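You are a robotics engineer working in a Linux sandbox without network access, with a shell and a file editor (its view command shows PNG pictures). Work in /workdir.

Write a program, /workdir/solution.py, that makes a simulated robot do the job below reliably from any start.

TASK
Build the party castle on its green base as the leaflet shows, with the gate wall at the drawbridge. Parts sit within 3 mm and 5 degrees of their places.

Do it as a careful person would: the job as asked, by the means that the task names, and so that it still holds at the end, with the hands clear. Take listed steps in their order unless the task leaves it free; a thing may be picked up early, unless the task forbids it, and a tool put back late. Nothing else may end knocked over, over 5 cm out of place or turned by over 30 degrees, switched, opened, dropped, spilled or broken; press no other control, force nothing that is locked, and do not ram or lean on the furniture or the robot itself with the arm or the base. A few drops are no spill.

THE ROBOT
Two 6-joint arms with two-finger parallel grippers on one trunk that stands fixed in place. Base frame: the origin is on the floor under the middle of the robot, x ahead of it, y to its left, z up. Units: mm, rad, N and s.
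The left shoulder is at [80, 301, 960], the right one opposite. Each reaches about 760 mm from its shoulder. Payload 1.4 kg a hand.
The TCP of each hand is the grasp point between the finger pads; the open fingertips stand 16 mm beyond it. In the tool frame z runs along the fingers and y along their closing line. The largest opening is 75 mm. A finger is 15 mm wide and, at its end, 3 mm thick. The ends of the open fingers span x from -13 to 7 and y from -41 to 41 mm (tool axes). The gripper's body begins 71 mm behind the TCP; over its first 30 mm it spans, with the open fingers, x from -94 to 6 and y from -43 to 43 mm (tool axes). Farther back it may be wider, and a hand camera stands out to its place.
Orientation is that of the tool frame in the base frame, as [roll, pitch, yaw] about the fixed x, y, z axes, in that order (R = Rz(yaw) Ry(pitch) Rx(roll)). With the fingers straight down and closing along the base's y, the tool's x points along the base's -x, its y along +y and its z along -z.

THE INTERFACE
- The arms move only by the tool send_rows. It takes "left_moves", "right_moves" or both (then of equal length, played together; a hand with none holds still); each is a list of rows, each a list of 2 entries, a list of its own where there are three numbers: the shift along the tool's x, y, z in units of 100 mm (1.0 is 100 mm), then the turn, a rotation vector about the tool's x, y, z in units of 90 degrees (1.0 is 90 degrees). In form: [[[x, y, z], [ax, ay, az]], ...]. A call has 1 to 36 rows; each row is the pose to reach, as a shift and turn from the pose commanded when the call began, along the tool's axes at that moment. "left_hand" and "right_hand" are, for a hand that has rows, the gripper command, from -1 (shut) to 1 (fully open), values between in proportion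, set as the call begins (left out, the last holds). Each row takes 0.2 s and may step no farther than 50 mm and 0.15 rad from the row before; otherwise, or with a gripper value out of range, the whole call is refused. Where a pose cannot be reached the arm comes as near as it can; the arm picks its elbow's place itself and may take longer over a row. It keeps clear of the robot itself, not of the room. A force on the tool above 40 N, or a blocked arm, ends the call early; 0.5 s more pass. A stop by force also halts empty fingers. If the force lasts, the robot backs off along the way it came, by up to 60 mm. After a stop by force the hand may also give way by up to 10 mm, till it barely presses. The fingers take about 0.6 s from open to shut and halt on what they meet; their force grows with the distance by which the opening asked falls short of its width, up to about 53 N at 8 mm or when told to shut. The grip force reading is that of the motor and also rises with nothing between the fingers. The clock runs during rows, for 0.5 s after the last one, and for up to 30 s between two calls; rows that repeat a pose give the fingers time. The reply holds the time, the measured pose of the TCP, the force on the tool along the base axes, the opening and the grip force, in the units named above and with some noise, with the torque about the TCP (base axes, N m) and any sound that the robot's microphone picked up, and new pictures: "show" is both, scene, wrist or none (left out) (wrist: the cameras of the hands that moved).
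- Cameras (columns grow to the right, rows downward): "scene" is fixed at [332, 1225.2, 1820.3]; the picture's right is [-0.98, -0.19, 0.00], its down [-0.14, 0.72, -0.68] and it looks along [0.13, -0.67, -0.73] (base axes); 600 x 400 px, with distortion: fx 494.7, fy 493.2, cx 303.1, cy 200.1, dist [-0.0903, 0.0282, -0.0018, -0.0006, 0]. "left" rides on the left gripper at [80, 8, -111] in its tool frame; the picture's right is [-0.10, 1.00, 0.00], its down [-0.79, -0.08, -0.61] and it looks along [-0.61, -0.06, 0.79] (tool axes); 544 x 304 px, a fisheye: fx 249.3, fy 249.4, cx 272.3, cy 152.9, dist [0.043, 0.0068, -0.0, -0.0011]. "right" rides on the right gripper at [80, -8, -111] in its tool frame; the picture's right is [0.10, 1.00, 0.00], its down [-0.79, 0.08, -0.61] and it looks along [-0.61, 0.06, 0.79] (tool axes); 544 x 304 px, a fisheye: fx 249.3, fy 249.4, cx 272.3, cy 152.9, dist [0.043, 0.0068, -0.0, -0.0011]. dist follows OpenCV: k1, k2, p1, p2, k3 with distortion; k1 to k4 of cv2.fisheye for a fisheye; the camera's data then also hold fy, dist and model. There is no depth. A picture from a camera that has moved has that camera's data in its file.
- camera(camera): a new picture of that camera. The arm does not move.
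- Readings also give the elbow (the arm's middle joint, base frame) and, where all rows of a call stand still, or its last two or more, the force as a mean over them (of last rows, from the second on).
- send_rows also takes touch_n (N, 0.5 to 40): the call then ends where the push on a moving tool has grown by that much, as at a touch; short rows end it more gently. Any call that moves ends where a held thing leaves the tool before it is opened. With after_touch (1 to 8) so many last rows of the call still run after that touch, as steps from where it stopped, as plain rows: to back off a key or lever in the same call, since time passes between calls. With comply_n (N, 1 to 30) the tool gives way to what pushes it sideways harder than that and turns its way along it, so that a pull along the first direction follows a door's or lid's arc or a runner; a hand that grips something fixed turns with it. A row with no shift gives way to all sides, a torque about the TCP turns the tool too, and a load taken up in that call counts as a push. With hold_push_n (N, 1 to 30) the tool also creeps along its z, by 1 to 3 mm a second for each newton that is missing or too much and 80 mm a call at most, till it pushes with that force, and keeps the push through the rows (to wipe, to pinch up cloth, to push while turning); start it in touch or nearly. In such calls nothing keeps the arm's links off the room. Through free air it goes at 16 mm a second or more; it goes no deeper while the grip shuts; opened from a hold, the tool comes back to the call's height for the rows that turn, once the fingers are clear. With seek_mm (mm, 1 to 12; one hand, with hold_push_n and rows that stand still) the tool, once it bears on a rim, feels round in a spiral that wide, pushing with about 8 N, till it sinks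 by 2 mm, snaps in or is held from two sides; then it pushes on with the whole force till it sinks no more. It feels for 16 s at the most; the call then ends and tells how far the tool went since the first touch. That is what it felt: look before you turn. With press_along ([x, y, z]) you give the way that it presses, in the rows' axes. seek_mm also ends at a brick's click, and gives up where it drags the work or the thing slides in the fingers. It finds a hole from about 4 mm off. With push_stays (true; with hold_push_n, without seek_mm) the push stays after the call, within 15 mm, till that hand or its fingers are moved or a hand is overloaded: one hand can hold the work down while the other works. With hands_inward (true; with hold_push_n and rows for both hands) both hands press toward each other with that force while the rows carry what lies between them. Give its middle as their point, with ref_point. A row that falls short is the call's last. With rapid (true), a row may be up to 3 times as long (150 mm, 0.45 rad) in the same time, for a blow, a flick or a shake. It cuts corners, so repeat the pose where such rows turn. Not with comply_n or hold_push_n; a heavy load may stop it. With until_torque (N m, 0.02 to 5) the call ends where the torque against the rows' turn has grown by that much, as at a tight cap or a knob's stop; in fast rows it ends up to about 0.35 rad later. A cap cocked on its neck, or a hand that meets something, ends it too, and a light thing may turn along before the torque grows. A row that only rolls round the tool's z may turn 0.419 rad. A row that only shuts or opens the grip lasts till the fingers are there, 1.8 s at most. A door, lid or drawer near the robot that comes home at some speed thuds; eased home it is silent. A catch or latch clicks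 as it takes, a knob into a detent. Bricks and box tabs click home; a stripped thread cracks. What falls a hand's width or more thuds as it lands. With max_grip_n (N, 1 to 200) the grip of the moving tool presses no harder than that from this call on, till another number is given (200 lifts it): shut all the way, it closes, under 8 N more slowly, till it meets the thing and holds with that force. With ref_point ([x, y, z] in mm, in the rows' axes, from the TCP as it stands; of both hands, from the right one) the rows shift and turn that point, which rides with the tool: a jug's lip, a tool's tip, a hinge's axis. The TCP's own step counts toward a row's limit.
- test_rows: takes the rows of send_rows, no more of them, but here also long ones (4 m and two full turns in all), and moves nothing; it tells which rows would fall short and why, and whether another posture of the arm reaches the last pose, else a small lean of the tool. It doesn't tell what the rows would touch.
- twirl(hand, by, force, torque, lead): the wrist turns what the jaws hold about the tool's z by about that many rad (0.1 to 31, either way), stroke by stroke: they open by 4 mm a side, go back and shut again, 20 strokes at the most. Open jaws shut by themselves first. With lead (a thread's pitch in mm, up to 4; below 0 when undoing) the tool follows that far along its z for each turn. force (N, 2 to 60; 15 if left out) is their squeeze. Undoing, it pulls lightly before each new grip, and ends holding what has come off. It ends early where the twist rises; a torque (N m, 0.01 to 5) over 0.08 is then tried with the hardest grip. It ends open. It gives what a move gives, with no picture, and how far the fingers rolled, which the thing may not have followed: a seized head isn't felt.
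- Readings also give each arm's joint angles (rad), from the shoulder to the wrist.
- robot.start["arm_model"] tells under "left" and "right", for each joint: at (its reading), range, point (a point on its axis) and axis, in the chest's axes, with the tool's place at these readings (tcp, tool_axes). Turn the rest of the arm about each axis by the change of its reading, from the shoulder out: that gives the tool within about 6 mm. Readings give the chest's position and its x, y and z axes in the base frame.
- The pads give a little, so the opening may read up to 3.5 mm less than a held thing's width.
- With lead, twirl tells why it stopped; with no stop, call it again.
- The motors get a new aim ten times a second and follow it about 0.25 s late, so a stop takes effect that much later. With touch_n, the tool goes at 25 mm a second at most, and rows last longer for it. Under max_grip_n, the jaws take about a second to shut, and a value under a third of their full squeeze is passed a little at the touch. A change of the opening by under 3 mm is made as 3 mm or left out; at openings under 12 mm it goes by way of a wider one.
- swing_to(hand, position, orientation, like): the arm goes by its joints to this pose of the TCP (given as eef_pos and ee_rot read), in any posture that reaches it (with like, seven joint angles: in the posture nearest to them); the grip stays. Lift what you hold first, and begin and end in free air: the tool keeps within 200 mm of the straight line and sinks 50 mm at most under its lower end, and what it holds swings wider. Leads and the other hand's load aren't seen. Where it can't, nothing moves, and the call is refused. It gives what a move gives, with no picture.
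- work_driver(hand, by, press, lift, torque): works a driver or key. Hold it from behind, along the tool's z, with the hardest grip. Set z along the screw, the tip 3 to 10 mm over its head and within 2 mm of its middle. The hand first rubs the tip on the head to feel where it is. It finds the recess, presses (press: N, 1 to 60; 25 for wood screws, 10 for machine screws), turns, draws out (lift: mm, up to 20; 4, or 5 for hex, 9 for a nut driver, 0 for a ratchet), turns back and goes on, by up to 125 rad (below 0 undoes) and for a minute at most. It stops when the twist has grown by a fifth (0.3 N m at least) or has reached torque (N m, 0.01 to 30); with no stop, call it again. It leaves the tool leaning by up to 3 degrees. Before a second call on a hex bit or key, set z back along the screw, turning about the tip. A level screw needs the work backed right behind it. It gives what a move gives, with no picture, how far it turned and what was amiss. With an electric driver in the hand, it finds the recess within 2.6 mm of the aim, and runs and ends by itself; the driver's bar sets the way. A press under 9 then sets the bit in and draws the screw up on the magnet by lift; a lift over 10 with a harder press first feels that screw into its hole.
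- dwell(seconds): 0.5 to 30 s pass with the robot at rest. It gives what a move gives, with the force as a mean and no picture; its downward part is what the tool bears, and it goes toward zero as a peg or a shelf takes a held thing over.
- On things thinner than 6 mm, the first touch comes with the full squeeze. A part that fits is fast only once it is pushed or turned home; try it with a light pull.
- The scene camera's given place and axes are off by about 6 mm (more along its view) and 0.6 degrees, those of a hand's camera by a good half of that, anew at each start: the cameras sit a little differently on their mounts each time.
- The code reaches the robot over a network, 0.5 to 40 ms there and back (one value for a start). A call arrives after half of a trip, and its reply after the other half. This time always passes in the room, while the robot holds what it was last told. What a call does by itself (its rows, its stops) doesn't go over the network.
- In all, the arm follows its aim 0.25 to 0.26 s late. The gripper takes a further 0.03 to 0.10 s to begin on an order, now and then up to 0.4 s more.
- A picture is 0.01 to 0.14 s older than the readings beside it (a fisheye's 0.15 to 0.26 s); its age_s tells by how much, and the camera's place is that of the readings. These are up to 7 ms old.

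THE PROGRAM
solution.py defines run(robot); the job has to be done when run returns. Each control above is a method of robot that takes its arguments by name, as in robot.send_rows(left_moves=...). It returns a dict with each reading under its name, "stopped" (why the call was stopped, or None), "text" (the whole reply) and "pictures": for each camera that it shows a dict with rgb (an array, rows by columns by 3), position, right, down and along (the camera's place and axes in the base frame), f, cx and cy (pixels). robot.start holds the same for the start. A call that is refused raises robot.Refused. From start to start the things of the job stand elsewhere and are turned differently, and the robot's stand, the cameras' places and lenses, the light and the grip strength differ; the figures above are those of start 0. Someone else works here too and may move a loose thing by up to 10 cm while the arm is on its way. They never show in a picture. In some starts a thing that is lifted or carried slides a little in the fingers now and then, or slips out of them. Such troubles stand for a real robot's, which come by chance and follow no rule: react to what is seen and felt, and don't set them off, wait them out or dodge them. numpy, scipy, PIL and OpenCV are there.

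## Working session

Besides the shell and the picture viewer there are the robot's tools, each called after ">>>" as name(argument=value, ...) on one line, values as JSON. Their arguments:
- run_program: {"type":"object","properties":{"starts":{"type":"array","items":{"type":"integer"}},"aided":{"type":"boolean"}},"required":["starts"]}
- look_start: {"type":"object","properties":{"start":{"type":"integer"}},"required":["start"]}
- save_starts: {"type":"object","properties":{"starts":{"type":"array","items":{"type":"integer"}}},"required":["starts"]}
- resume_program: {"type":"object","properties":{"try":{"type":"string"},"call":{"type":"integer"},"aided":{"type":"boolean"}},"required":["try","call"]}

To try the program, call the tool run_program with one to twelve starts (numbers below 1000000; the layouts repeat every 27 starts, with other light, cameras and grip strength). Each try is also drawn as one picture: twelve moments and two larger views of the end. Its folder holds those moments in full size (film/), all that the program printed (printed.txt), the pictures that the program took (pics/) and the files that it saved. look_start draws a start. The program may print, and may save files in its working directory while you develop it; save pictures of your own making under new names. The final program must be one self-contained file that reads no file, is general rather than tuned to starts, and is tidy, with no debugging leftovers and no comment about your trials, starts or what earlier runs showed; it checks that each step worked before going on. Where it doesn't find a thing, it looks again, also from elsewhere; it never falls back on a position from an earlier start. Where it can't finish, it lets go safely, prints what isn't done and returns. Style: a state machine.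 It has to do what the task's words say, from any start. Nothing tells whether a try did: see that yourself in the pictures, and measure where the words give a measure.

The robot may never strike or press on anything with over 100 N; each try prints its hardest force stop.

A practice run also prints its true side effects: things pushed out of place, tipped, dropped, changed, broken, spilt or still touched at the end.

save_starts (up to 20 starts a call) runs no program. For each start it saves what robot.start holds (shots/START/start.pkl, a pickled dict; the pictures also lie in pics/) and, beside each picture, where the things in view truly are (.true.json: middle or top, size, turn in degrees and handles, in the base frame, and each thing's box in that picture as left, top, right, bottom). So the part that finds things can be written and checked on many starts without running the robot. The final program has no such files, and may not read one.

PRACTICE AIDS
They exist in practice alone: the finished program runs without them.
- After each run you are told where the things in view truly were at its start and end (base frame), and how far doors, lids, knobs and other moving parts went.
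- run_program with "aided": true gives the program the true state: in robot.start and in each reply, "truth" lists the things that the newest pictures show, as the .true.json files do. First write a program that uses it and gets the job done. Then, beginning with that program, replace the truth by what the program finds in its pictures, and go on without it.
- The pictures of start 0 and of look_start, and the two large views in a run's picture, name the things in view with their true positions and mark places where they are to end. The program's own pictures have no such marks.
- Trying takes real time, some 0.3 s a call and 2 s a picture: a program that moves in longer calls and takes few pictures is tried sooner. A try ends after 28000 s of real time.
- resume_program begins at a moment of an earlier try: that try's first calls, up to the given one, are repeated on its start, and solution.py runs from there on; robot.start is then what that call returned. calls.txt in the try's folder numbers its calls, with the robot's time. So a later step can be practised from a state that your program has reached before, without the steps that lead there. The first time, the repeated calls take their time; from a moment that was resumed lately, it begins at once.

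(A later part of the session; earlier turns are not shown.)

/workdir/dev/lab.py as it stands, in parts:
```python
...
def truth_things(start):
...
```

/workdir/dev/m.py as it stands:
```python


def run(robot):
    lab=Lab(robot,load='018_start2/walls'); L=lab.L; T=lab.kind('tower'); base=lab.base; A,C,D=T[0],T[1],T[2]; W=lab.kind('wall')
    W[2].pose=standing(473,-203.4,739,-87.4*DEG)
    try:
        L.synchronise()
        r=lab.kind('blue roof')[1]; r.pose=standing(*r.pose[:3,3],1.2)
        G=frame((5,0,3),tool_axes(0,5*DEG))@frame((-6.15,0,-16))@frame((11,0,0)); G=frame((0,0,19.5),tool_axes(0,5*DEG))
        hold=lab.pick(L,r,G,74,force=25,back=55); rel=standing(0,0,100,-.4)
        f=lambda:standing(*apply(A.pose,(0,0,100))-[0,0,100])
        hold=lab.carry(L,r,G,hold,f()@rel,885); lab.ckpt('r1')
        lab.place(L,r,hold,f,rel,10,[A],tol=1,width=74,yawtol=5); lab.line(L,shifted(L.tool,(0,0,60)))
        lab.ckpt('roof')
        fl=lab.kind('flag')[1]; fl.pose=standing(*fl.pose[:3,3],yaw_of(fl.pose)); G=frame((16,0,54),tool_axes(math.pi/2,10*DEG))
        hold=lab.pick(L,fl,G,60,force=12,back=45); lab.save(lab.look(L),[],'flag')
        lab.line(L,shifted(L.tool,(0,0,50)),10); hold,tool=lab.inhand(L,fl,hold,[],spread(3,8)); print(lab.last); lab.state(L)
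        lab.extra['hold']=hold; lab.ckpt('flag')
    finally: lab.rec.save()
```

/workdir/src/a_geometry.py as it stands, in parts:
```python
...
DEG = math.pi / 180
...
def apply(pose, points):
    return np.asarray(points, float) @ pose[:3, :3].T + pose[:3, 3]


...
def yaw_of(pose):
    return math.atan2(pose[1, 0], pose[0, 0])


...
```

```bash
cd /workdir && cat dev/lab.py dev/rec.py dev/lib.py dev/build.sh dev/lb.sh
```

```text
# dev lab
import json, os
def truth_things(start):
    T={}
    for c in ['scene','left','right']:
        for t in json.load(open(f'/workdir/shots/{start%27}/pics/000_{c}.true.json'))['things']: T[(t['name'],tuple(t['centre']))]=t
    out=[]
    for t in T.values():
        k={'castle base':'base','castle tower':'tower','castle wall':'wall','gate wall':'gate','castle flag':'flag','tower roof':'blue roof' if t['centre'][1]>0 else 'purple roof'}[t['name']]
        b=Body(standing(*t['centre'],t['yaw']*DEG)@frame(-SHAPES[k].centre),SHAPES[k]); b.kind=k; b.tilt=t['tilt']; out.append(b)
    return sorted(out,key=lambda b:(b.kind,b.pose[0,3]))
def fmt(d): return np.round(d*[1,1,1,1/DEG,1/DEG,1/DEG],2)
def overlay(v,sightings,sc=2,lim=1.0):
    im=cv2.resize(np.clip(v.image,0,255).astype(np.uint8),None,fx=sc,fy=sc,interpolation=cv2.INTER_CUBIC)
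    for s in sightings:
        if s.view is not v or not len(s.points): continue
        uv=(v.project(apply(s.body.pose,s.points))+.5)*sc-.5; m=np.full(len(uv),np.nan); m[s.found]=s.misses()[0]
        for u,e in zip(uv,m):
            c=(255,0,0) if np.isnan(e) else (255,255,0) if abs(e)>lim else (0,255,255)
            x,y=int(round(u[0])),int(round(u[1])); im[max(y,0):y+1,max(x,0):x+1]=c
    return im[::-1,::-1,::-1].copy()
class Lab:
    def __init__(s,robot,start=None,load=None):
        s.rec=Recorder(robot); s.n=0
        if load:
            d=pickle.load(open(f'/workdir/runs/{load}.pkl','rb')); s.first=d['call']
            s.arms={}
            for h,(a,c) in d['arms'].items():
                arm=s.arms[h]=Arm.__new__(Arm); arm.__dict__.update(a); arm.robot=s.rec
                arm.calibration=Calibration(arm.sign,c[0]); arm.calibration.set(c[1])
            s.things=[]
            for k,p in d['things']: b=Body(p,SHAPES[k]); b.kind=k; s.things.append(b)
            s.extra=d['extra']
        else:
            s.first=0; s.things=truth_things(start); s.arms={h:Arm(s.rec,h) for h in SIDES}; s.extra={}
        s.base=s.things[0]; s.L=s.arms['left']; s.R=s.arms['right']
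    def kind(s,k): return [b for b in s.things if b.kind==k]
    def ckpt(s,name):
        call=s.first+len(s.rec.log)-1
        pickle.dump(dict(call=call,extra=s.extra,things=[(b.kind,b.pose) for b in s.things],arms={h:({k:v for k,v in a.__dict__.items() if k not in('robot','calibration','reply')},(a.calibration.mount,a.calibration.values)) for h,a in s.arms.items()}),open(name+'.pkl','wb'))
        print('ckpt',name,'call',call)
    def calib(s,n=12):
        rng=np.random.default_rng(1); c=s.base.pose[:3,3].copy(); V=[]
        for side,arm in s.arms.items():
            arm.synchronise(); home=arm.joints; U=[]; s.extra[side+'home']=home
            while len(U)<n:
                tilt=rng.uniform(-15,55)*DEG; head=rng.uniform(-110,110)*DEG
                R=tool_axes(head,tilt)@rotation(X*rng.uniform(-.4,.4)); cam=frame(axes=R)@arm.given_mount
                ray=cam[:3,:3]@unit(np.array([rng.uniform(-.7,.7),rng.uniform(-.4,0),1]))
                T=frame(c-ray*rng.uniform(170,380)-cam[:3,3],R); q=backward(arm.sign,T)
                if leeway(q)<.1 or T[2,3]<(890 if T[1,3]>170 else 850) or (T@arm.given_mount)[2,3]<900 or arm.sign*T[1,3]<-80 or T[0,3]<230: continue
                P=forward(arm.sign,np.linspace(arm.joints,q,12))
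                if (P[:,2,3]<np.where(P[:,1,3]>170,885,845)).any(): continue
                arm.follow([q]); U.append(arm.look())
            arm.follow([home])
            for v in U: v.pose=arm.given_mount
            hand=Body(np.eye(4),hand_shape(75))
            fit(U[:8],[hand],[Belief(U[0],spread(3,.35))]+[Belief(v,spread(.001,.001),np.eye(4),U[0]) for v in U[1:8]],reaches=(12,8,4,2,1.5))
            arm.calibration.mount=U[0].pose; V+=U
        P0=s.base.pose
        for it in range(2):
            fixes=[]
            for v in V:
                c=v.arm.calibration; v.pose=c.camera(v.read,v.strain); v.screens=[Body(v.pose@inverse(c.mount),hand_shape(75))]
                S,C=fit([v],[s.base],[Belief(v,spread(15,4))],reaches=(25,15,8,4,2,1.5) if it==0 else (8,4,2,1.5))
                if S[0].agreeing()>150 and S[0].agreeing()>.75*len(S[0].points): fixes.append(base_fix(c,v,s.base,C[v]))
            m=calibrate([a.calibration for a in s.arms.values()],fixes,s.base); print(len(fixes),m.round(1),fmt(difference(s.base.pose,P0)))
        move=s.base.pose@inverse(P0)
        for b in s.things[1:]: b.pose=move@b.pose
    def look(s,arm):
        v=arm.look(); v.hand=Body(v.pose@inverse(arm.calibration.mount),hand_shape(round(arm.opening))); v.screens=[v.hand]; return v
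    def save(s,v,S,name=''):
        s.n+=1; cv2.imwrite(f'o{s.n:02d}{name}.png',overlay(v,S))
    def line(s,arm,T,pace=25,n=4,**o):
        T0=arm.tool; d=difference(T,T0); Q=arm.calibration.backward(np.array([nudge(T0,d*(k+1)/n) for k in range(n)]))
        assert (leeway(Q)>0).all(),Q
        arm.follow(Q,pace,**o)
    def go(s,arm,T,**o):
        q=arm.calibration.backward(T); assert leeway(q)>0,q; arm.follow([q],**o)
    def refit(s,arm,b,prior=spread([6,6,2],[.3,.3,4]),save=True):
        v=s.look(arm); S,C=fit([v],[b],[Belief(b,prior)],s.things,reaches=(20,12,6,3,1.5))
        if save: s.save(v,S)
        print('refit',b.kind,b.pose[:3,3],round(yaw_of(b.pose)/DEG,1),S[0].agreeing(),len(S[0].points))
    def state(s,arm,tag=''):
        r=arm.reply; h=arm.side
        print(tag,'t',r.get('clock'),'tcp',arm.tool[:3,3],'F',r[h+'_contact_force'],'w',r[h+'_grip_width'],r[h+'_finger_force'],'strain',np.round((arm.aim-arm.read)*1e3))
    def inhand(s,arm,b,hold,targets,prior=spread([2,.3,2],[1,3,1]),save=True,free=False):
        """fits held part and camera vs targets; returns the hold and tool pose"""
        v=s.look(arm); m=arm.calibration.mount; p0=v.pose; b.pose=v.hand.pose@hold
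        R=np.kron(np.eye(2),v.hand.pose[:3,:3])
        S,C=fit([v],[b]+targets,[Belief(v,spread(3,.7)),Belief(b,R@prior@R.T,inverse(m)@hold,v)]+[Belief(x,spread([2,2,.1],[.1,.1,.7])) for x in targets if free],s.things,reaches=(10,5,2.5,1.5))
        if save: s.save(v,S)
        tool=v.pose@inverse(m); new=inverse(tool)@b.pose
        s.last=dict(cam=fmt(difference(v.pose,p0)),hold=fmt(difference(new,hold)),n=[(x.agreeing(),len(x.points)) for x in S])
        return new,tool
    def approach(s,arm,q,way=np.array([.7,1,1,-1,1,1]),amp=.06,n=7):
        way=np.asarray(way,float); q0=q-way*amp; sg=np.sign(way)
        d=abs(q0-arm.joints).max(); k=max(2,int(d/.04)+1); start=arm.joints
        back=[arm.aim_for(start+(q0-start)*(i+1)/k,np.sign(q0-start)) for i in range(k)]
        sh=np.cumsum([1.0]*(n-2)+[.7,.4]); sh/=sh[-1]
        aims=[arm.aim_for(q0+(q-q0)*t,sg) for t in sh]
        arm.send(back+back[-1:]+aims+aims[-1:]*2+[arm.aim_for(q,.5*sg)])
    def pick(s,arm,b,G,width,force=30,back=50):
        """G: tool in part frame"""
        T=b.pose@G; pre=T@frame((0,0,-back)); up=pre.copy(); up[2,3]=max(up[2,3],900)
        s.go(arm,up,opening=width); s.refit(arm,b); T=b.pose@G; s.line(arm,T@frame((0,0,-back))); s.refit(arm,b); T=b.pose@G
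        s.line(arm,T,15); print('at grasp',fmt(difference(arm.tool,T))); hold=inverse(arm.tool)@b.pose
        arm.grip(0,6,max_grip_n=force); s.state(arm,'gripped')
        hold=inverse(arm.tool)@b.pose
        return hold
    def seek(s,arm,push=8,wide=5,rows=5):
        down=(forward(arm.sign,arm.aim)[:3,:3].T@(forward(arm.sign,arm.read)[:3,:3]@arm.tool[:3,:3].T@-Z)).tolist()
        r=s.rec.send_rows(**{arm.side+'_moves':[[[0,0,0],[0,0,0]]]*rows},hold_push_n=push,seek_mm=wide,press_along=down)
        arm.note(r); arm.aim=arm.read; print('  SEEK',r['stopped'],[l for l in r['text'].split('\n') if not l.startswith(('left','right','chest'))],r[arm.side+'_contact_force']); arm.synchronise()
    def dither(s,arm,q,mask=np.array([1,0,1,1,1,1.]),n=10,top=2.4,lift=.03):
        sg=np.array([1,1,1,-1,1,1.])*mask; a=arm.aim_for(q); up=np.array([0,1.,0,0,0,0])
        j2=[-lift-.026]*3+list(np.linspace(-lift+.026,.026,n-3))
        aims=[a+sg*x*DRAG*f+up*j for x,f,j in zip([-1,1]*9,np.linspace(top,.5,n),j2)]
        arm.send(aims+[a+up*.026,a+up*.013])
    def crossing(s,arm,pose,level):
        """pose after turning about J2 so that its origin is at this level; and the angle"""
        q=arm.joints; root=arm.calibration.root; sh=apply(root,links(arm.sign,q)[1][0]); ax=root[:3,:3]@turns(2,-arm.sign*q[0])[:,1]; a=0
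        for _ in range(3):
            P=frame(sh)@turn(ax,a)@frame(-sh)@pose; a+=(level-P[2,3])/cross(ax,P[:3,3]-sh)[2]
        return frame(sh)@turn(ax,a)@frame(-sh)@pose,a
    def lower(s,arm,angle,rows=4):
        a=arm.aim.copy(); up=np.array([0,1.,0,0,0,0]); a[1]=arm.read[1]-DROOP[1]
        arm.send([a+up*(.026+angle*(k+1)/rows) for k in range(rows)]+[a+up*(.026+angle),a+up*(.013+angle)])
    def place(s,arm,b,hold,anchor,rel,mouth,targets,tol=.5,tries=8,width=70,hp=spread([.5,.3,.5],[.5,.5,.5]),yawtol=.7,free_yaw=False,release=True):
        """rel: seated pose in anchor frame; mouth: height of the mouth above the seat"""
        def see(save=False):
            nonlocal hold
            v=s.look(arm); m=arm.calibration.mount; b.pose=v.hand.pose@hold; R=np.kron(np.eye(2),v.hand.pose[:3,:3])
            B=[Belief(v,spread(3,.7)),Belief(b,R@hp@R.T,inverse(m)@hold,v),Belief(s.base,spread([1,1,.05],[.05,.05,.4]))]+[Belief(x,spread([.4,.4,.2],[.4,.4,.6]),inverse(s.base.pose)@x.pose,s.base) for x in targets]
            S,C=fit([v],[b,s.base]+targets,B,s.things,reaches=(10,5,2.5,1.5))
            if save: s.save(v,S)
            hold=m@inverse(v.pose)@b.pose; s.last=[(x.agreeing(),len(x.points)) for x in S]
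        def goal():
            g=anchor()@rel
            if free_yaw: g=standing(*g[:3,3],yaw_of(rel))
            return g
        corr=np.zeros(6); n=0
        for it in range(tries):
            g=shifted(goal(),(0,0,mouth)); q=arm.calibration.backward(nudge(g,corr)@inverse(hold))-[0,.03,0,0,0,0]
            s.dither(arm,q); see(it==0); g=shifted(goal(),(0,0,mouth)); P,a=s.crossing(arm,b.pose,g[2,3]); e=difference(P,g); n+=1
            corr-=e/min(n,3); ok=abs(e[:2]).max()<tol and abs(e[5])<yawtol*DEG
            print(' ',it,fmt(e),'h %.1f'%(b.pose[2,3]-g[2,3]),s.last)
            if ok:
                s.lower(arm,a+.008); see(True); print('    entered?',fmt(difference(b.pose,g)),arm.reply[arm.side+'_contact_force'])
                if b.pose[2,3]<g[2,3]-2: break
        else: return hold
        T=shifted(goal(),(0,0,-3))@inverse(hold); T=nudge(arm.tool,difference(T,b.pose@inverse(hold)))
        s.line(arm,T,10); see(True); print('    seated?',fmt(difference(b.pose,goal())),arm.reply[arm.side+'_contact_force'],s.last)
        if release:
            arm.grip(width,4); s.line(arm,arm.tool@frame((0,0,-50)),20); b.pose=goal()
            v=s.look(arm); S,C=fit([v],[b,s.base]+targets,[Belief(v,spread(3,.7)),Belief(b,spread(2,3))],s.things,reaches=(10,5,2.5,1.5)); s.save(v,S)
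            print('    released',fmt(difference(b.pose,goal())),[(x.agreeing(),len(x.points)) for x in S])
        return hold
    def carry(s,arm,b,G,hold,goal,high=905,prior=spread([3,.5,3],[2,4,2])):
        s.line(arm,shifted(arm.tool,(0,0,high-b.pose[2,3])),25); s.state(arm,'lifted')
        hold=hold.copy(); hold[1,3]=inverse(G)[1,3]; hold,tool=s.inhand(arm,b,hold,[],prior); print(s.last,fmt(difference(hold,inverse(G))))
        s.go(arm,shifted(goal,(0,0,high-goal[2,3]))@inverse(hold)); return hold


# dev only
import pickle, time
np.set_printoptions(precision=2, suppress=True, linewidth=200)
class Recorder:
    def __init__(s, robot):
        s.robot=robot; s.Refused=robot.Refused; s.start=robot.start; s.log=[('start',{},s.strip(robot.start))]; s.notes=[]
    def strip(s,r):
        r=dict(r); r['pictures']={k:{a:b for a,b in p.items() if a!='rgb'} for k,p in r.get('pictures',{}).items()}; return r
    def __getattr__(s,name):
        def call(**kw):
            try: r=getattr(s.robot,name)(**kw)
            except s.Refused as e:
                s.log.append((name,kw,{'refused':str(e)})); raise
            s.log.append((name,kw,s.strip(r))); return r
        return call
    def save(s): pickle.dump((s.log,s.notes),open('log.pkl','wb'))
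from scipy.optimize import least_squares
import glob,os,pickle,json,time,sys
for _f in sorted(glob.glob('/workdir/src/[a-y]_*.py')): exec(compile(open(_f).read(),_f,'exec'),globals())
np.set_printoptions(precision=2,suppress=True,linewidth=200)
def oldviews(run):
    L=pickle.load(open(f'/workdir/runs/{run}/log.pkl','rb')); out=[]
    for r in L:
        for h,p in r['pictures'].items():
            if h=='scene' or h+'_eef_pos' not in r: continue
            v=View(p,camera_pose(p)); v.hand=h; v.reply=r; v.rgb=p['rgb']
            v.tool=frame(r[h+'_eef_pos'],Rotation.from_euler('xyz',r[h+'_ee_rot']).as_matrix()); out.append(v)
    return out
def overlay(v,sightings,sc=2,box=None,lim=1.0):
    im=cv2.resize(np.clip(v.image,0,255).astype(np.uint8),None,fx=sc,fy=sc,interpolation=cv2.INTER_CUBIC)
    P=[]
    for s in sightings:
        if s.view is not v or not len(s.points): continue
        uv=(v.project(apply(s.body.pose,s.points))+.5)*sc-.5; m=np.full(len(uv),np.nan); m[s.found]=s.misses()[0]; P.append(uv)
        for u,e in zip(uv,m):
            c=(255,0,0) if np.isnan(e) else (255,255,0) if abs(e)>lim else (0,255,255)
            x,y=int(round(u[0])),int(round(u[1])); im[max(y,0):y+1+(sc>2),max(x,0):x+1+(sc>2)]=c
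    if box and P:
        P=np.vstack(P); c=(P.min(0)+P.max(0))/2; im=cv2.getRectSubPix(im,(box,box),(int(c[0]),int(c[1])))
    return im[::-1,::-1].copy()
def sheet(ims,cols,out='/workdir/viz/a.png',labels=None):
    H=max(i.shape[0] for i in ims);W=max(i.shape[1] for i in ims)
    ims=[cv2.copyMakeBorder(i,0,H-i.shape[0],0,W-i.shape[1],0) for i in ims]
    for k,i in enumerate(ims): cv2.putText(i,str(labels[k] if labels else k),(3,14),0,.5,(255,255,0),1)
    while len(ims)%cols: ims.append(np.zeros_like(ims[0]))
    cv2.imwrite(out,np.vstack([np.hstack(ims[i:i+cols]) for i in range(0,len(ims),cols)])[:,:,::-1])
def truth_pose(t):
    k={'castle base':'base','castle tower':'tower','castle wall':'wall','gate wall':'gate','castle flag':'flag','tower roof':'blue roof' if t['centre'][1]>0 else 'purple roof'}.get(t['name'])
    if k is None: return None,None
    T=standing(*t['centre'],t['yaw']*DEG)
    return k,T@frame(-SHAPES[k].centre)
def oldcal(run,base,idx=None,verbose=True):
    V=oldviews(run);cal={};fixes=[]
    for h,s in SIDES.items():
        U=[v for v in V if v.hand==h];g=inverse(U[0].tool)@U[0].pose
        d=pickle.load(open(f"/workdir/shots/{run.split('start')[1]}/start.pkl",'rb'))
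        v0=View(d['pictures'][h],g);hand=Body(np.eye(4),hand_shape(75))
        fit([v0],[hand],[Belief(v0,spread(3,.35))],reaches=(12,8,4,2,1.5));cal[h]=Calibration(s,v0.pose)
        for v in U:
            v.read=backward(s,v.pose@inverse(g));v.strain=np.clip(backward(s,frame(*v.reply['cmd'][h]))-v.read,-.03,.03);v.cal=cal[h]
    def place(v):
        v.pose=v.cal.camera(v.read,v.strain);v.screens=[Body(v.pose@inverse(v.cal.mount),hand_shape(round(max(0,v.reply[v.hand+'_grip_width']))))]
    for it in range(2):
        fixes=[]
        for v in V:
            place(v);S,C=fit([v],[base],[Belief(v,spread(15,4))],reaches=(25,15,8,4,2,1.5) if it==0 else (8,4,2,1.5))
            if S[0].agreeing()>150 and S[0].agreeing()>.75*len(S[0].points): fixes.append(base_fix(v.cal,v,base,C[v]))
        t=time.process_time();m=calibrate(list(cal.values()),fixes,base)
        if verbose: print(len(fixes),'rms',m.std(),base.pose[:3,3],yaw_of(base.pose)/DEG,time.process_time()-t)
    for v in V: place(v)
    if verbose:
        for c in cal.values(): print(c.offsets*1000,c.sag*1000,c.values[10:13],c.values[13:]*1000)
        E=np.array([difference(f.calibration.camera(f.read,f.strain),base.pose@f.from_base) for f in fixes]);print(E.std(0)*[1,1,1,57,57,57])
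    return V,cal
def loadrun(run):
    log,notes=pickle.load(open(f'/workdir/runs/{run}/log.pkl','rb'))
    files={c:sorted(glob.glob(f'/workdir/runs/{run}/pics/*_{c}.png'),key=lambda f:int(os.path.basename(f).split('_')[0])) for c in('left','right','scene')}
    for name,kw,r in log:
        for c,p in r.get('pictures',{}).items(): p['file']=files[c].pop(0) if files[c] else None
    return log,notes
def withrgb(p): return dict(p,rgb=cv2.imread(p['file'])[:,:,::-1].copy())
def labviews(run,ck='011_start2/cal'):
    c=pickle.load(open(f'/workdir/runs/{ck}.pkl','rb'))['arms'];log,N=loadrun(run);V=[];op={'left':75,'right':75}
    for n,k,r in log:
        for h in SIDES:
            if h+'_grip_width' in r: op[h]=min(75,max(0,round(r[h+'_grip_width'])))
            if n=='camera' and h in r['pictures']:
                p=r['pictures'][h];a,(m,val)=c[h];cal=Calibration(SIDES[h],m);cal.set(val)
                v=View(withrgb(p),cal.camera(backward(SIDES[h],camera_pose(p)@inverse(a['given_mount'])),np.zeros(6)));v.side=h;v.mount=m
                v.screens=[Body(v.pose@inverse(m),hand_shape(op[h]))];V.append(v)
    return V
#!/bin/sh
# build.sh [dev main file]
cd /workdir
if [ -n "$1" ]; then cat src/[a-y]_*.py dev/rec.py "$1" > solution.py; else cat src/[a-z]_*.py > solution.py; fi
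python3 -m py_compile solution.py
#!/bin/sh
cd /workdir; cat src/[a-y]_*.py dev/rec.py dev/lab.py dev/m.py > solution.py; python3 -m py_compile solution.py
```

View /workdir/start0/pics/000_scene.png

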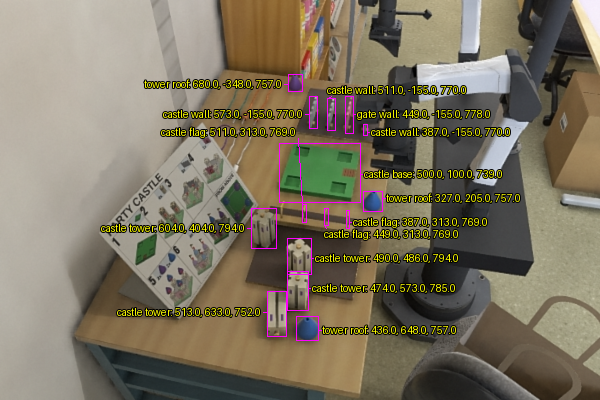

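```bash
cd /workdir && cat > dev/l1.py <<'EOF'
exec(open('/workdir/dev/lib.py').read())
exec(open('/workdir/dev/lab.py').read())
for s in range(27):
    T=truth_things(s)
    f=lambda k:[b for b in T if b.kind==k]
    c=lambda b:apply(b.pose,b.shape.centre)
    g=lambda L:' '.join('%d,%d'%tuple(c(b)[:2])+('/%d'%b.tilt if b.tilt>3 else '') for b in L)
    print(s,'B',g(f('base')),'%d'%(yaw_of(T[0].pose)/DEG),'|T',g(f('tower')),'|G',g(f('gate')),'%d'%(yaw_of(f('gate')[0].pose)/DEG),'|b',g(f('blue roof')),'|p',g(f('purple roof')),'|F',g(f('flag')[:1]),len(T))
EOF
python3 dev/l1.py; cat shots/0/pics/000_scene.true.json | head -c 1500; ls runs | tail -5
```

```text
0 B 500,100 -90 |T 474,573 490,486 513,633/90 604,404 |G 449,-155 -90 |b 327,205 436,648 |p 402,-300 680,-348 |F 387,313 16
1 B 514,89 -110 |T 444,639 535,415 608,603 707,479 |G 505,-154 -89 |b 370,339/13 460,527 |p 369,-176 400,-289 |F 437,313 16
2 B 379,66 -167 |T 326,553 398,470 447,370 568,514 |G 350,-205 -87 |b 226,262/16 260,456 |p 224,-200/14 329,-354 |F 287,263 16
3 B 426,105 -8 |T 369,650 458,508 483,413 569,500 |G 398,-171 -93 |b 274,338/14 335,500 |p 337,-278 434,-336 |F 337,313 16
4 B 500,50 -90 |T 485,365 547,536 575,619 584,356 |G 441,-212 -93 |b 329,357/17 406,455 |p 371,-309 667,-401 |F 387,263 16
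5 B 500,50 -90 |T 443,357 533,598 597,359 662,504 |G 441,-199 -78 |b 343,198 377,525/10 |p 336,-333/12 486,-365 |F 387,263 16
6 B 475,27 -166 |T 320,586 383,535/90 461,315 680,438/90 |G 455,-205 -90 |b 326,326/16 572,582 |p 528,-342 701,-340 |F 397,233 16
7 B 489,43 -130 |T 456,602 485,365 569,388 678,523 |G 461,-214 -95 |b 325,339/15 590,589 |p 420,-346 530,-389 |F 387,263 16
8 B 394,15 -82 |T 310,495 360,302 544,483 577,301/90 |G 348,-236 -96 |b 285,315 429,404 |p 219,-251/13 456,-435 |F 287,213 16
9 B 501,48 71 |T 448,581 488,463 541,358 655,601 |G 439,-194 -89 |b 387,429 664,397 |p 381,-319 691,-371 |F 387,263 16
10 B 490,54 38 |T 530,369 575,450 626,622 683,343 |G 449,-205 -90 |b 374,578 385,424 |p 323,-262/14 485,-439 |F 387,263 16
11 B 451,47 78 |T 378,547 481,400 527,569 678,501 |G 440,-191 -85 |b 323,387/14 679,384 |p 342,-303 346,-421 |F 387,263 16
12 B 365,21 73 |T 401,442 422,315 518,520/90 578,388 |G 341,-243 -90 |b 217,366/12 398,589 |p 245,-346 448,-481 |F 287,213 16
13 B 372,20 -169 |T 368,574 454,300 493,575 516,427 |G 346,-254 -88 |b 251,316 576,344 |p 221,-247/16 430,-419 |F 288,208 16
14 B 497,42 -146 |T 448,440 462,568 586,521 697,339/90 |G 449,-205 -90 |b 354,489 371,342 |p 359,-410/16 373,-317 |F 387,263 16
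15 B 400,0 -90 |T 380,304 409,409 488,520/90 488,297 |G 357,-244 -93 |b 254,317 266,403 |p 249,-352 289,-464 |F 288,196 16
16 B 361,-2 74 |T 381,535 386,402 434,323 505,526 |G 358,-264 -92 |b 245,383 573,378 |p 323,-398 454,-440 |F 287,213 16
17 B 502,129 -92 |T 585,666/90 600,454 658,631 726,571 |G 498,-135 -73 |b 389,452 421,568 |p 416,-238 607,-283 |F 432,346 16
18 B 481,93 -2 |T 527,371 651,583/90 724,443 742,303 |G 507,-186 -88 |b 475,448 639,356 |p 374,-102/12 520,-432 |F 426,271 16
19 B 452,17 82 |T 397,562 462,357 484,552 612,372 |G 439,-215 -87 |b 325,202 646,542 |p 336,-328 524,-414/16 |F 387,263 16
20 B 400,50 -90 |T 194,559/90 356,357 505,432 579,561/90 |G 349,-205 -90 |b 219,225/13 422,539 |p 262,-318 429,-417/12 |F 287,263 16
21 B 450,100 -90 |T 353,443 404,633/90 565,451 592,609 |G 399,-155 -90 |b 289,218 297,604 |p 342,-266 595,-356/11 |F 337,313 16
22 B 500,100 -90 |T 485,415 533,607 662,428 667,524 |G 445,-144 -87 |b 337,222 439,630 |p 360,-281 612,-374 |F 387,313 16
23 B 427,34 -67 |T 370,590 414,454 471,342 566,384 |G 399,-205 -90 |b 348,335 482,598 |p 347,-325 632,-382 |F 337,263 16
24 B 419,110 -10 |T 430,387 442,526 527,538 657,355 |G 399,-155 -90 |b 272,441/14 394,615 |p 370,-290 451,-378 |F 337,313 16
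25 B 505,53 -104 |T 483,582 535,365 659,361 716,561/90 |G 486,-190 -90 |b 367,460/12 449,444 |p 433,-320 596,-410 |F 437,263 16
26 B 400,100 -90 |T 351,648 393,475 507,609 570,414/55 |G 349,-155 -90 |b 219,409/12 285,500 |p 229,-143/18 259,-360/16 |F 287,313 16
{"time_s": 0.0, "things": [{"name": "castle base", "centre": [500.0, 100.0, 739.0], "size": [210.0, 220.0, 18.0], "yaw": -90.0, "tilt": 0, "foot_top_z": [730.0, 748.0], "box": [279, 143, 360, 202]}, {"name": "castle tower", "centre": [474.0, 573.0, 785.0], "size": [44.0, 44.0, 110.0], "yaw": 91.0, "tilt": 0, "foot_top_z": [730.0, 840.0], "box": [287, 271, 308, 310]}, {"name": "castle wall", "centre": [511.0, -155.0, 770.0], "size": [106.0, 6.0, 62.0], "yaw": -90.0, "tilt": 0, "foot_top_z": [739.0, 801.0], "box": [327, 98, 335, 130]}, {"name": "tower roof", "centre": [436.0, 648.0, 757.0], "size": [54.0, 54.0, 54.0], "yaw": 170.0, "tilt": 0, "foot_top_z": [730.0, 784.0], "box": [296, 316, 318, 340]}, {"name": "castle flag", "centre": [387.0, 313.0, 769.0], "size": [37.0, 5.0, 62.0], "yaw": -90.0, "tilt": 3, "foot_top_z": [737.0, 801.0], "box": [346, 210, 349, 228]}, {"name": "castle tower", "centre": [490.0, 486.0, 794.0], "size": [44.0, 44.0, 110.0], "yaw": 140.0, "tilt": 0, "foot_top_z": [739.0, 849.0], "box": [287, 238, 311, 274]}, {"name": "castle wall", "centre": [387.0, -155.0, 770.0], "size": [106.0, 6.0, 62.0], "yaw": -90.0, "tilt": 0, "foot_top_z": [739.0, 801.0], "box": [363, 124, 367, 135]}, {"name": "tower roof", "centre": [402.0, -300.0, 766.0], "size": [54.0, 54.0, 54.0], "yaw": -147.0, "tilt": 0, "foot_top_z": [739.0, 793.0]}, {"name": "castle flag", "centre": [449.0, 313.0, 769.0], "size": [37.0, 5.0, 62.0], "yaw": -90.0, "tilt": 3, "foot_top_z": [737.0, 801.0]017_start2
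018_start2
019_start2
020_start2
021_start2
```

```bash
cd /workdir && cat > dev/l2.py <<'EOF'
import pickle,glob,re,collections
C=collections.Counter(); ex={}
for f in sorted(glob.glob('/workdir/runs/*/log.pkl')):
    try: log,_=pickle.load(open(f,'rb'))
    except Exception as e: continue
    if not isinstance(log,list): continue
    for n,k,r in log:
        if 'refused' in r: C[(n,'REF',re.sub(r'[-\d.]+','#',r['refused'])[:200])]+=1; continue
        for l in r.get('text','').split('\n'):
            if l.startswith(('left','right','chest','clock')): continue
            C[(n,str(r.get('stopped'))[:50],re.sub(r'[-\d.]+','#',l)[:260])]+=1
for k,v in sorted(C.items()): print(v,k)
print(log[-1][2].keys())
EOF
python3 dev/l2.py 2>&1 | cut -c1-400
```

```text
376 ('camera', 'None', 'taken')
5 ('send_rows', 'None', 'the left tool went since the first touch: [#, #, #]')
1 ('send_rows', 'REF', 'NaN is not a number from # to #')
1 ('send_rows', 'stopped in row 5 (left hand): it sank and bears ag', 'stopped in row # (left hand): it sank and bears again, or is held from two sides; the commanded pose is now the measured one')
1 ('send_rows', 'stopped in row 5 (left hand): it sank and bears ag', 'the left tool went since the first touch: [#, #, #]')
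4 ('start', 'None', 'taken')
82 ('test_rows', 'None', 'every row is in reach')
dict_keys(['stopped', 'text', 'taken', 'pictures'])
```

```bash
cd /workdir && cat > dev/l2.py <<'EOF'
import pickle,glob,re,collections
C=collections.Counter()
for f in sorted(glob.glob('/workdir/runs/*/log.pkl')):
    try: L=pickle.load(open(f,'rb'))
    except Exception as e: continue
    rs=[x[2] for x in L[0]] if isinstance(L,tuple) else L
    for r in rs:
        if not isinstance(r,dict): continue
        for l in r.get('text','').split('\n'):
            if re.match(r'(left|right)_|chest|clock|taken',l): continue
            C[(str(r.get('stopped'))[:30],re.sub(r'[-\d.]+','#',l)[:260])]+=1
for k,v in sorted(C.items()): print(v,k)
EOF
python3 dev/l2.py 2>&1 | cut -c1-400; grep -rhi "reach\|short" runs/*/calls.txt runs/*/printed.txt | sed 's/[-0-9.]\+/#/g' | sort | uniq -c | sort -rn | head -8 | cut -c1-400
```

```text
1 ('None', '')
82 ('None', 'every row is in reach')
1 ('None', 'left hand out of reach, approached as far as the arm can: row # (row #: joint # at its end (# is at the shoulder); short by # mm and # rad)')
1 ('None', "left hand out of reach, approached as far as the arm can: row # (row #: the arm can't take that pose from this posture; short by # mm and # rad)")
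5 ('None', "left hand out of reach, approached as far as the arm can: row # (row #: the arm would meet the robot's body; short by # mm and # rad)")
4 ('None', "left hand would fall short: row # (row #: the arm would meet the robot's body; short by # mm and # rad; no clear posture reaches the last pose from here; it does with the tool turned by [#, #, #] rad about the base axes)")
2 ('None', "left hand would fall short: row #, # (row #: the arm would meet the robot's body; short by # mm and # rad; no clear posture reaches the last pose from here)")
3 ('None', "left hand would fall short: row #, # (row #: the arm would meet the robot's body; short by # mm and # rad; no clear posture reaches the last pose from here; it does with the tool turned by [#, #, #] rad about the base axes)")
1 ('None', "left hand would fall short: row #, #, # (row #: the arm would meet the robot's body; short by # mm and # rad; no clear posture reaches the last pose from here)")
2 ('None', "left hand would fall short: row #, #, # (row #: the arm would meet the robot's body; short by # mm and # rad; no clear posture reaches the last pose from here; it does with the tool turned by [#, #, #] rad about the base axes)")
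1 ('None', "left hand would fall short: row #, #, #, # (row #: the arm would meet the robot's body; short by # mm and # rad; no clear posture reaches the last pose from here)")
3 ('None', "left hand would fall short: row #, #, #, # (row #: the arm would meet the robot's body; short by # mm and # rad; no clear posture reaches the last pose from here; it does with the tool turned by [#, #, #] rad about the base axes)")
1 ('None', "left hand would fall short: row #, #, #, #, # (row #: the arm would meet the robot's body; short by # mm and # rad; no clear posture reaches the last pose from here)")
1 ('None', "left hand would fall short: row #, #, #, #, #, # (row #: the arm would meet the robot's body; short by # mm and # rad; no clear posture reaches the last pose from here)")
2 ('None', "left hand would fall short: row #, #, #, #, #, # (row #: the arm would meet the robot's body; short by # mm and # rad; no clear posture reaches the last pose from here; it does with the tool turned by [#, #, #] rad about the base axes)")
1 ('None', "left hand would fall short: row #, #, #, #, #, #, # (row #: the arm would meet the robot's body; short by # mm and # rad; no clear posture reaches the last pose from here)")
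5 ('None', "left hand would fall short: row #, #, #, #, #, #, # (row #: the arm would meet the robot's body; short by # mm and # rad; no clear posture reaches the last pose from here; it does with the tool turned by [#, #, #] rad about the base axes)")
1 ('None', "left hand would fall short: row #, #, #, #, #, #, #, # (row #: the arm would meet the robot's body; short by # mm and # rad; no clear posture reaches the last pose from here)")
1 ('None', "left hand would fall short: row #, #, #, #, #, #, #, #, # (row #: the arm would meet the robot's body; short by # mm and # rad; no clear posture reaches the last pose from here)")
3 ('None', "left hand would fall short: row #, #, #, #, #, #, #, #, # (row #: the arm would meet the robot's body; short by # mm and # rad; no clear posture reaches the last pose from here; it does with the tool turned by [#, #, #] rad about the base axes)")
2 ('None', "left hand would fall short: row #, #, #, #, #, #, #, #, #, # (row #: the arm would meet the robot's body; short by # mm and # rad; no clear posture reaches the last pose from here)")
4 ('None', "left hand would fall short: row #, #, #, #, #, #, #, #, #, #, # (row #: the arm would meet the robot's body; short by # mm and # rad; no clear posture reaches the last pose from here)")
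1 ('None', "left hand would fall short: row #, #, #, #, #, #, #, #, #, #, # (row #: the arm would meet the robot's body; short by # mm and # rad; no clear posture reaches the last pose from here; it does with the tool turned by [#, #, #] rad about the base axes)")
2 ('None', "left hand would fall short: row #, #, #, #, #, #, #, #, #, #, #, # (row #: the arm would meet the robot's body; short by # mm and # rad; no clear posture reaches the last pose from here)")
1 ('None', "left hand would fall short: row #, #, #, #, #, #, #, #, #, #, #, # (row #: the arm would meet the robot's body; short by # mm and # rad; no clear posture reaches the last pose from here; it does with the tool turned by [#, #, #] rad about the base axes)")
1 ('None', "left hand would fall short: row #, #, #, #, #, #, #, #, #, #, #, #, #, #, # (row #: the arm would meet the robot's body; short by # mm and # rad; no clear posture reaches the last pose from here)")
2 ('None', "left hand would fall short: row #, #, #, #, #, #, #, #, #, #, #, #, #, #, #, #, # (row #: the arm would meet the robot's body; short by # mm and # rad; no clear posture reaches the last pose from here)")
1 ('None', "left hand would fall short: row #, #, #, #, #, #, #, #, #, #, #, #, #, #, #, #, # (row #: the arm would meet the robot's body; short by # mm and # rad; no clear posture reaches the last pose from here; it does with the tool turned by [#, #, #] rad about the ba")
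1 ('None', "left hand would fall short: row #, #, #, #, #, #, #, #, #, #, #, #, #, #, #, #, #, # (row #: the arm would meet the robot's body; short by # mm and # rad; no clear posture reaches the last pose from here)")
2 ('None', "left hand would fall short: row #, #, #, #, #, #, #, #, #, #, #, #, #, #, #, #, #, #, # (row #: the arm would meet the robot's body; short by # mm and # rad; no clear posture reaches the last pose from here)")
2 ('None', "left hand would fall short: row #, #, #, #, #, #, #, #, #, #, #, #, #, #, #, #, #, #, #, #, # (row #: the arm would meet the robot's body; short by # mm and # rad; no clear posture reaches the last pose from here)")
1 ('None', "left hand would fall short: row #, #, #, #, #, #, #, #, #, #, #, #, #, #, #, #, #, #, #, #, # (row #: the arm would meet the robot's body; short by # mm and # rad; no clear posture reaches the last pose from here; it does with the tool turned by [#, #, #] rad ")
2 ('None', "left hand would fall short: row #, #, #, #, #, #, #, #, #, #, #, #, #, #, #, #, #, #, #, #, #, # (row #: the arm would meet the robot's body; short by # mm and # rad; no clear posture reaches the last pose from here)")
1 ('None', "left hand would fall short: row #, #, #, #, #, #, #, #, #, #, #, #, #, #, #, #, #, #, #, #, #, #, #, #, #, #, # (row #: the arm would meet the robot's body; short by # mm and # rad; no clear posture reaches the last pose from here)")
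974 ('None', "left joints allow a turn about the tool's z of: [#, #]")
1 ('None', "right hand would fall short: row # (row #: the arm would meet the robot's body; short by # mm and # rad; no clear posture reaches the last pose from here; it does with the tool turned by [#, #, #] rad about the base axes)")
2 ('None', "right hand would fall short: row #, #, # (row #: the arm would meet the robot's body; short by # mm and # rad; no clear posture reaches the last pose from here; it does with the tool turned by [#, #, #] rad about the base axes)")
1 ('None', "right hand would fall short: row #, #, #, # (row #: the arm would meet the robot's body; short by # mm and # rad; no clear posture reaches the last pose from here)")
1 ('None', "right hand would fall short: row #, #, #, # (row #: the arm would meet the robot's body; short by # mm and # rad; no clear posture reaches the last pose from here; it does with the tool turned by [#, #, #] rad about the base axes)")
1 ('None', "right hand would fall short: row #, #, #, #, # (row #: the arm would meet the robot's body; short by # mm and # rad; no clear posture reaches the last pose from here; it does with the tool turned by [#, #, #] rad about the base axes)")
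1 ('None', "right hand would fall short: row #, #, #, #, #, # (row #: the arm would meet the robot's body; short by # mm and # rad; no clear posture reaches the last pose from here)")
1 ('None', "right hand would fall short: row #, #, #, #, #, #, # (row #: the arm would meet the robot's body; short by # mm and # rad; no clear posture reaches the last pose from here)")
1 ('None', "right hand would fall short: row #, #, #, #, #, #, # (row #: the arm would meet the robot's body; short by # mm and # rad; no clear posture reaches the last pose from here; it does with the tool turned by [#, #, #] rad about the base axes)")
1 ('None', "right hand would fall short: row #, #, #, #, #, #, #, #, #, #, #, # (row #: the arm would meet the robot's body; short by # mm and # rad; no clear posture reaches the last pose from here; it does with the tool turned by [#, #, #] rad about the base axes)")
1 ('None', "right hand would fall short: row #, #, #, #, #, #, #, #, #, #, #, #, #, # (row #: the arm would meet the robot's body; short by # mm and # rad; another posture of the arm reaches the last pose)")
1 ('None', "right hand would fall short: row #, #, #, #, #, #, #, #, #, #, #, #, #, #, #, # (row #: the arm would meet the robot's body; short by # mm and # rad; no clear posture reaches the last pose from here; it does with the tool turned by [#, #, #] rad about the base")
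1 ('None', "right hand would fall short: row #, #, #, #, #, #, #, #, #, #, #, #, #, #, #, #, #, # (row #: the arm would meet the robot's body; short by # mm and # rad; no clear posture reaches the last pose from here)")
1 ('None', "right hand would fall short: row #, #, #, #, #, #, #, #, #, #, #, #, #, #, #, #, #, #, #, # (row #: the arm would meet the robot's body; short by # mm and # rad; no clear posture reaches the last pose from here)")
211 ('None', "right joints allow a turn about the tool's z of: [#, #]")
5 ('None', 'the left tool went since the first touch: [#, #, #]')
1 ('stopped in row 5 (left hand): ', "left joints allow a turn about the tool's z of: [#, #]")
1 ('stopped in row 5 (left hand): ', 'stopped in row # (left hand): it sank and bears again, or is held from two sides; the commanded pose is now the measured one')
1 ('stopped in row 5 (left hand): ', 'the left tool went since the first touch: [#, #, #]')
      2 every row is in reach
      1 {'stopped': None, 'text': 'right hand would fall short: row #, # (row #: joint # at its end (# is at the shoulder); short by # mm and # rad; no clear posture reaches the last pose from here)', 'right hand would fall short': 'row #, # (row #: joint # at its end (# is at the shoulder); short by # mm and # rad; no clear posture reaches the last pose from here)', 'truth': [{'name': 'castle bas
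      1 unreachable [# # #]
      1 unreachable [#  # #]
      1 right hand would fall short: row # (row #: the arm would meet the robot's body; short by # mm and # rad; no clear posture reaches the last pose from here; it does with the tool turned by [#, #, #] rad about the base axes)
      1 left hand would fall short: row #, #, #, #, #, #, #, #, #, # (row #: the arm would meet the robot's body; short by # mm and # rad; no clear posture reaches the last pose from here)
```

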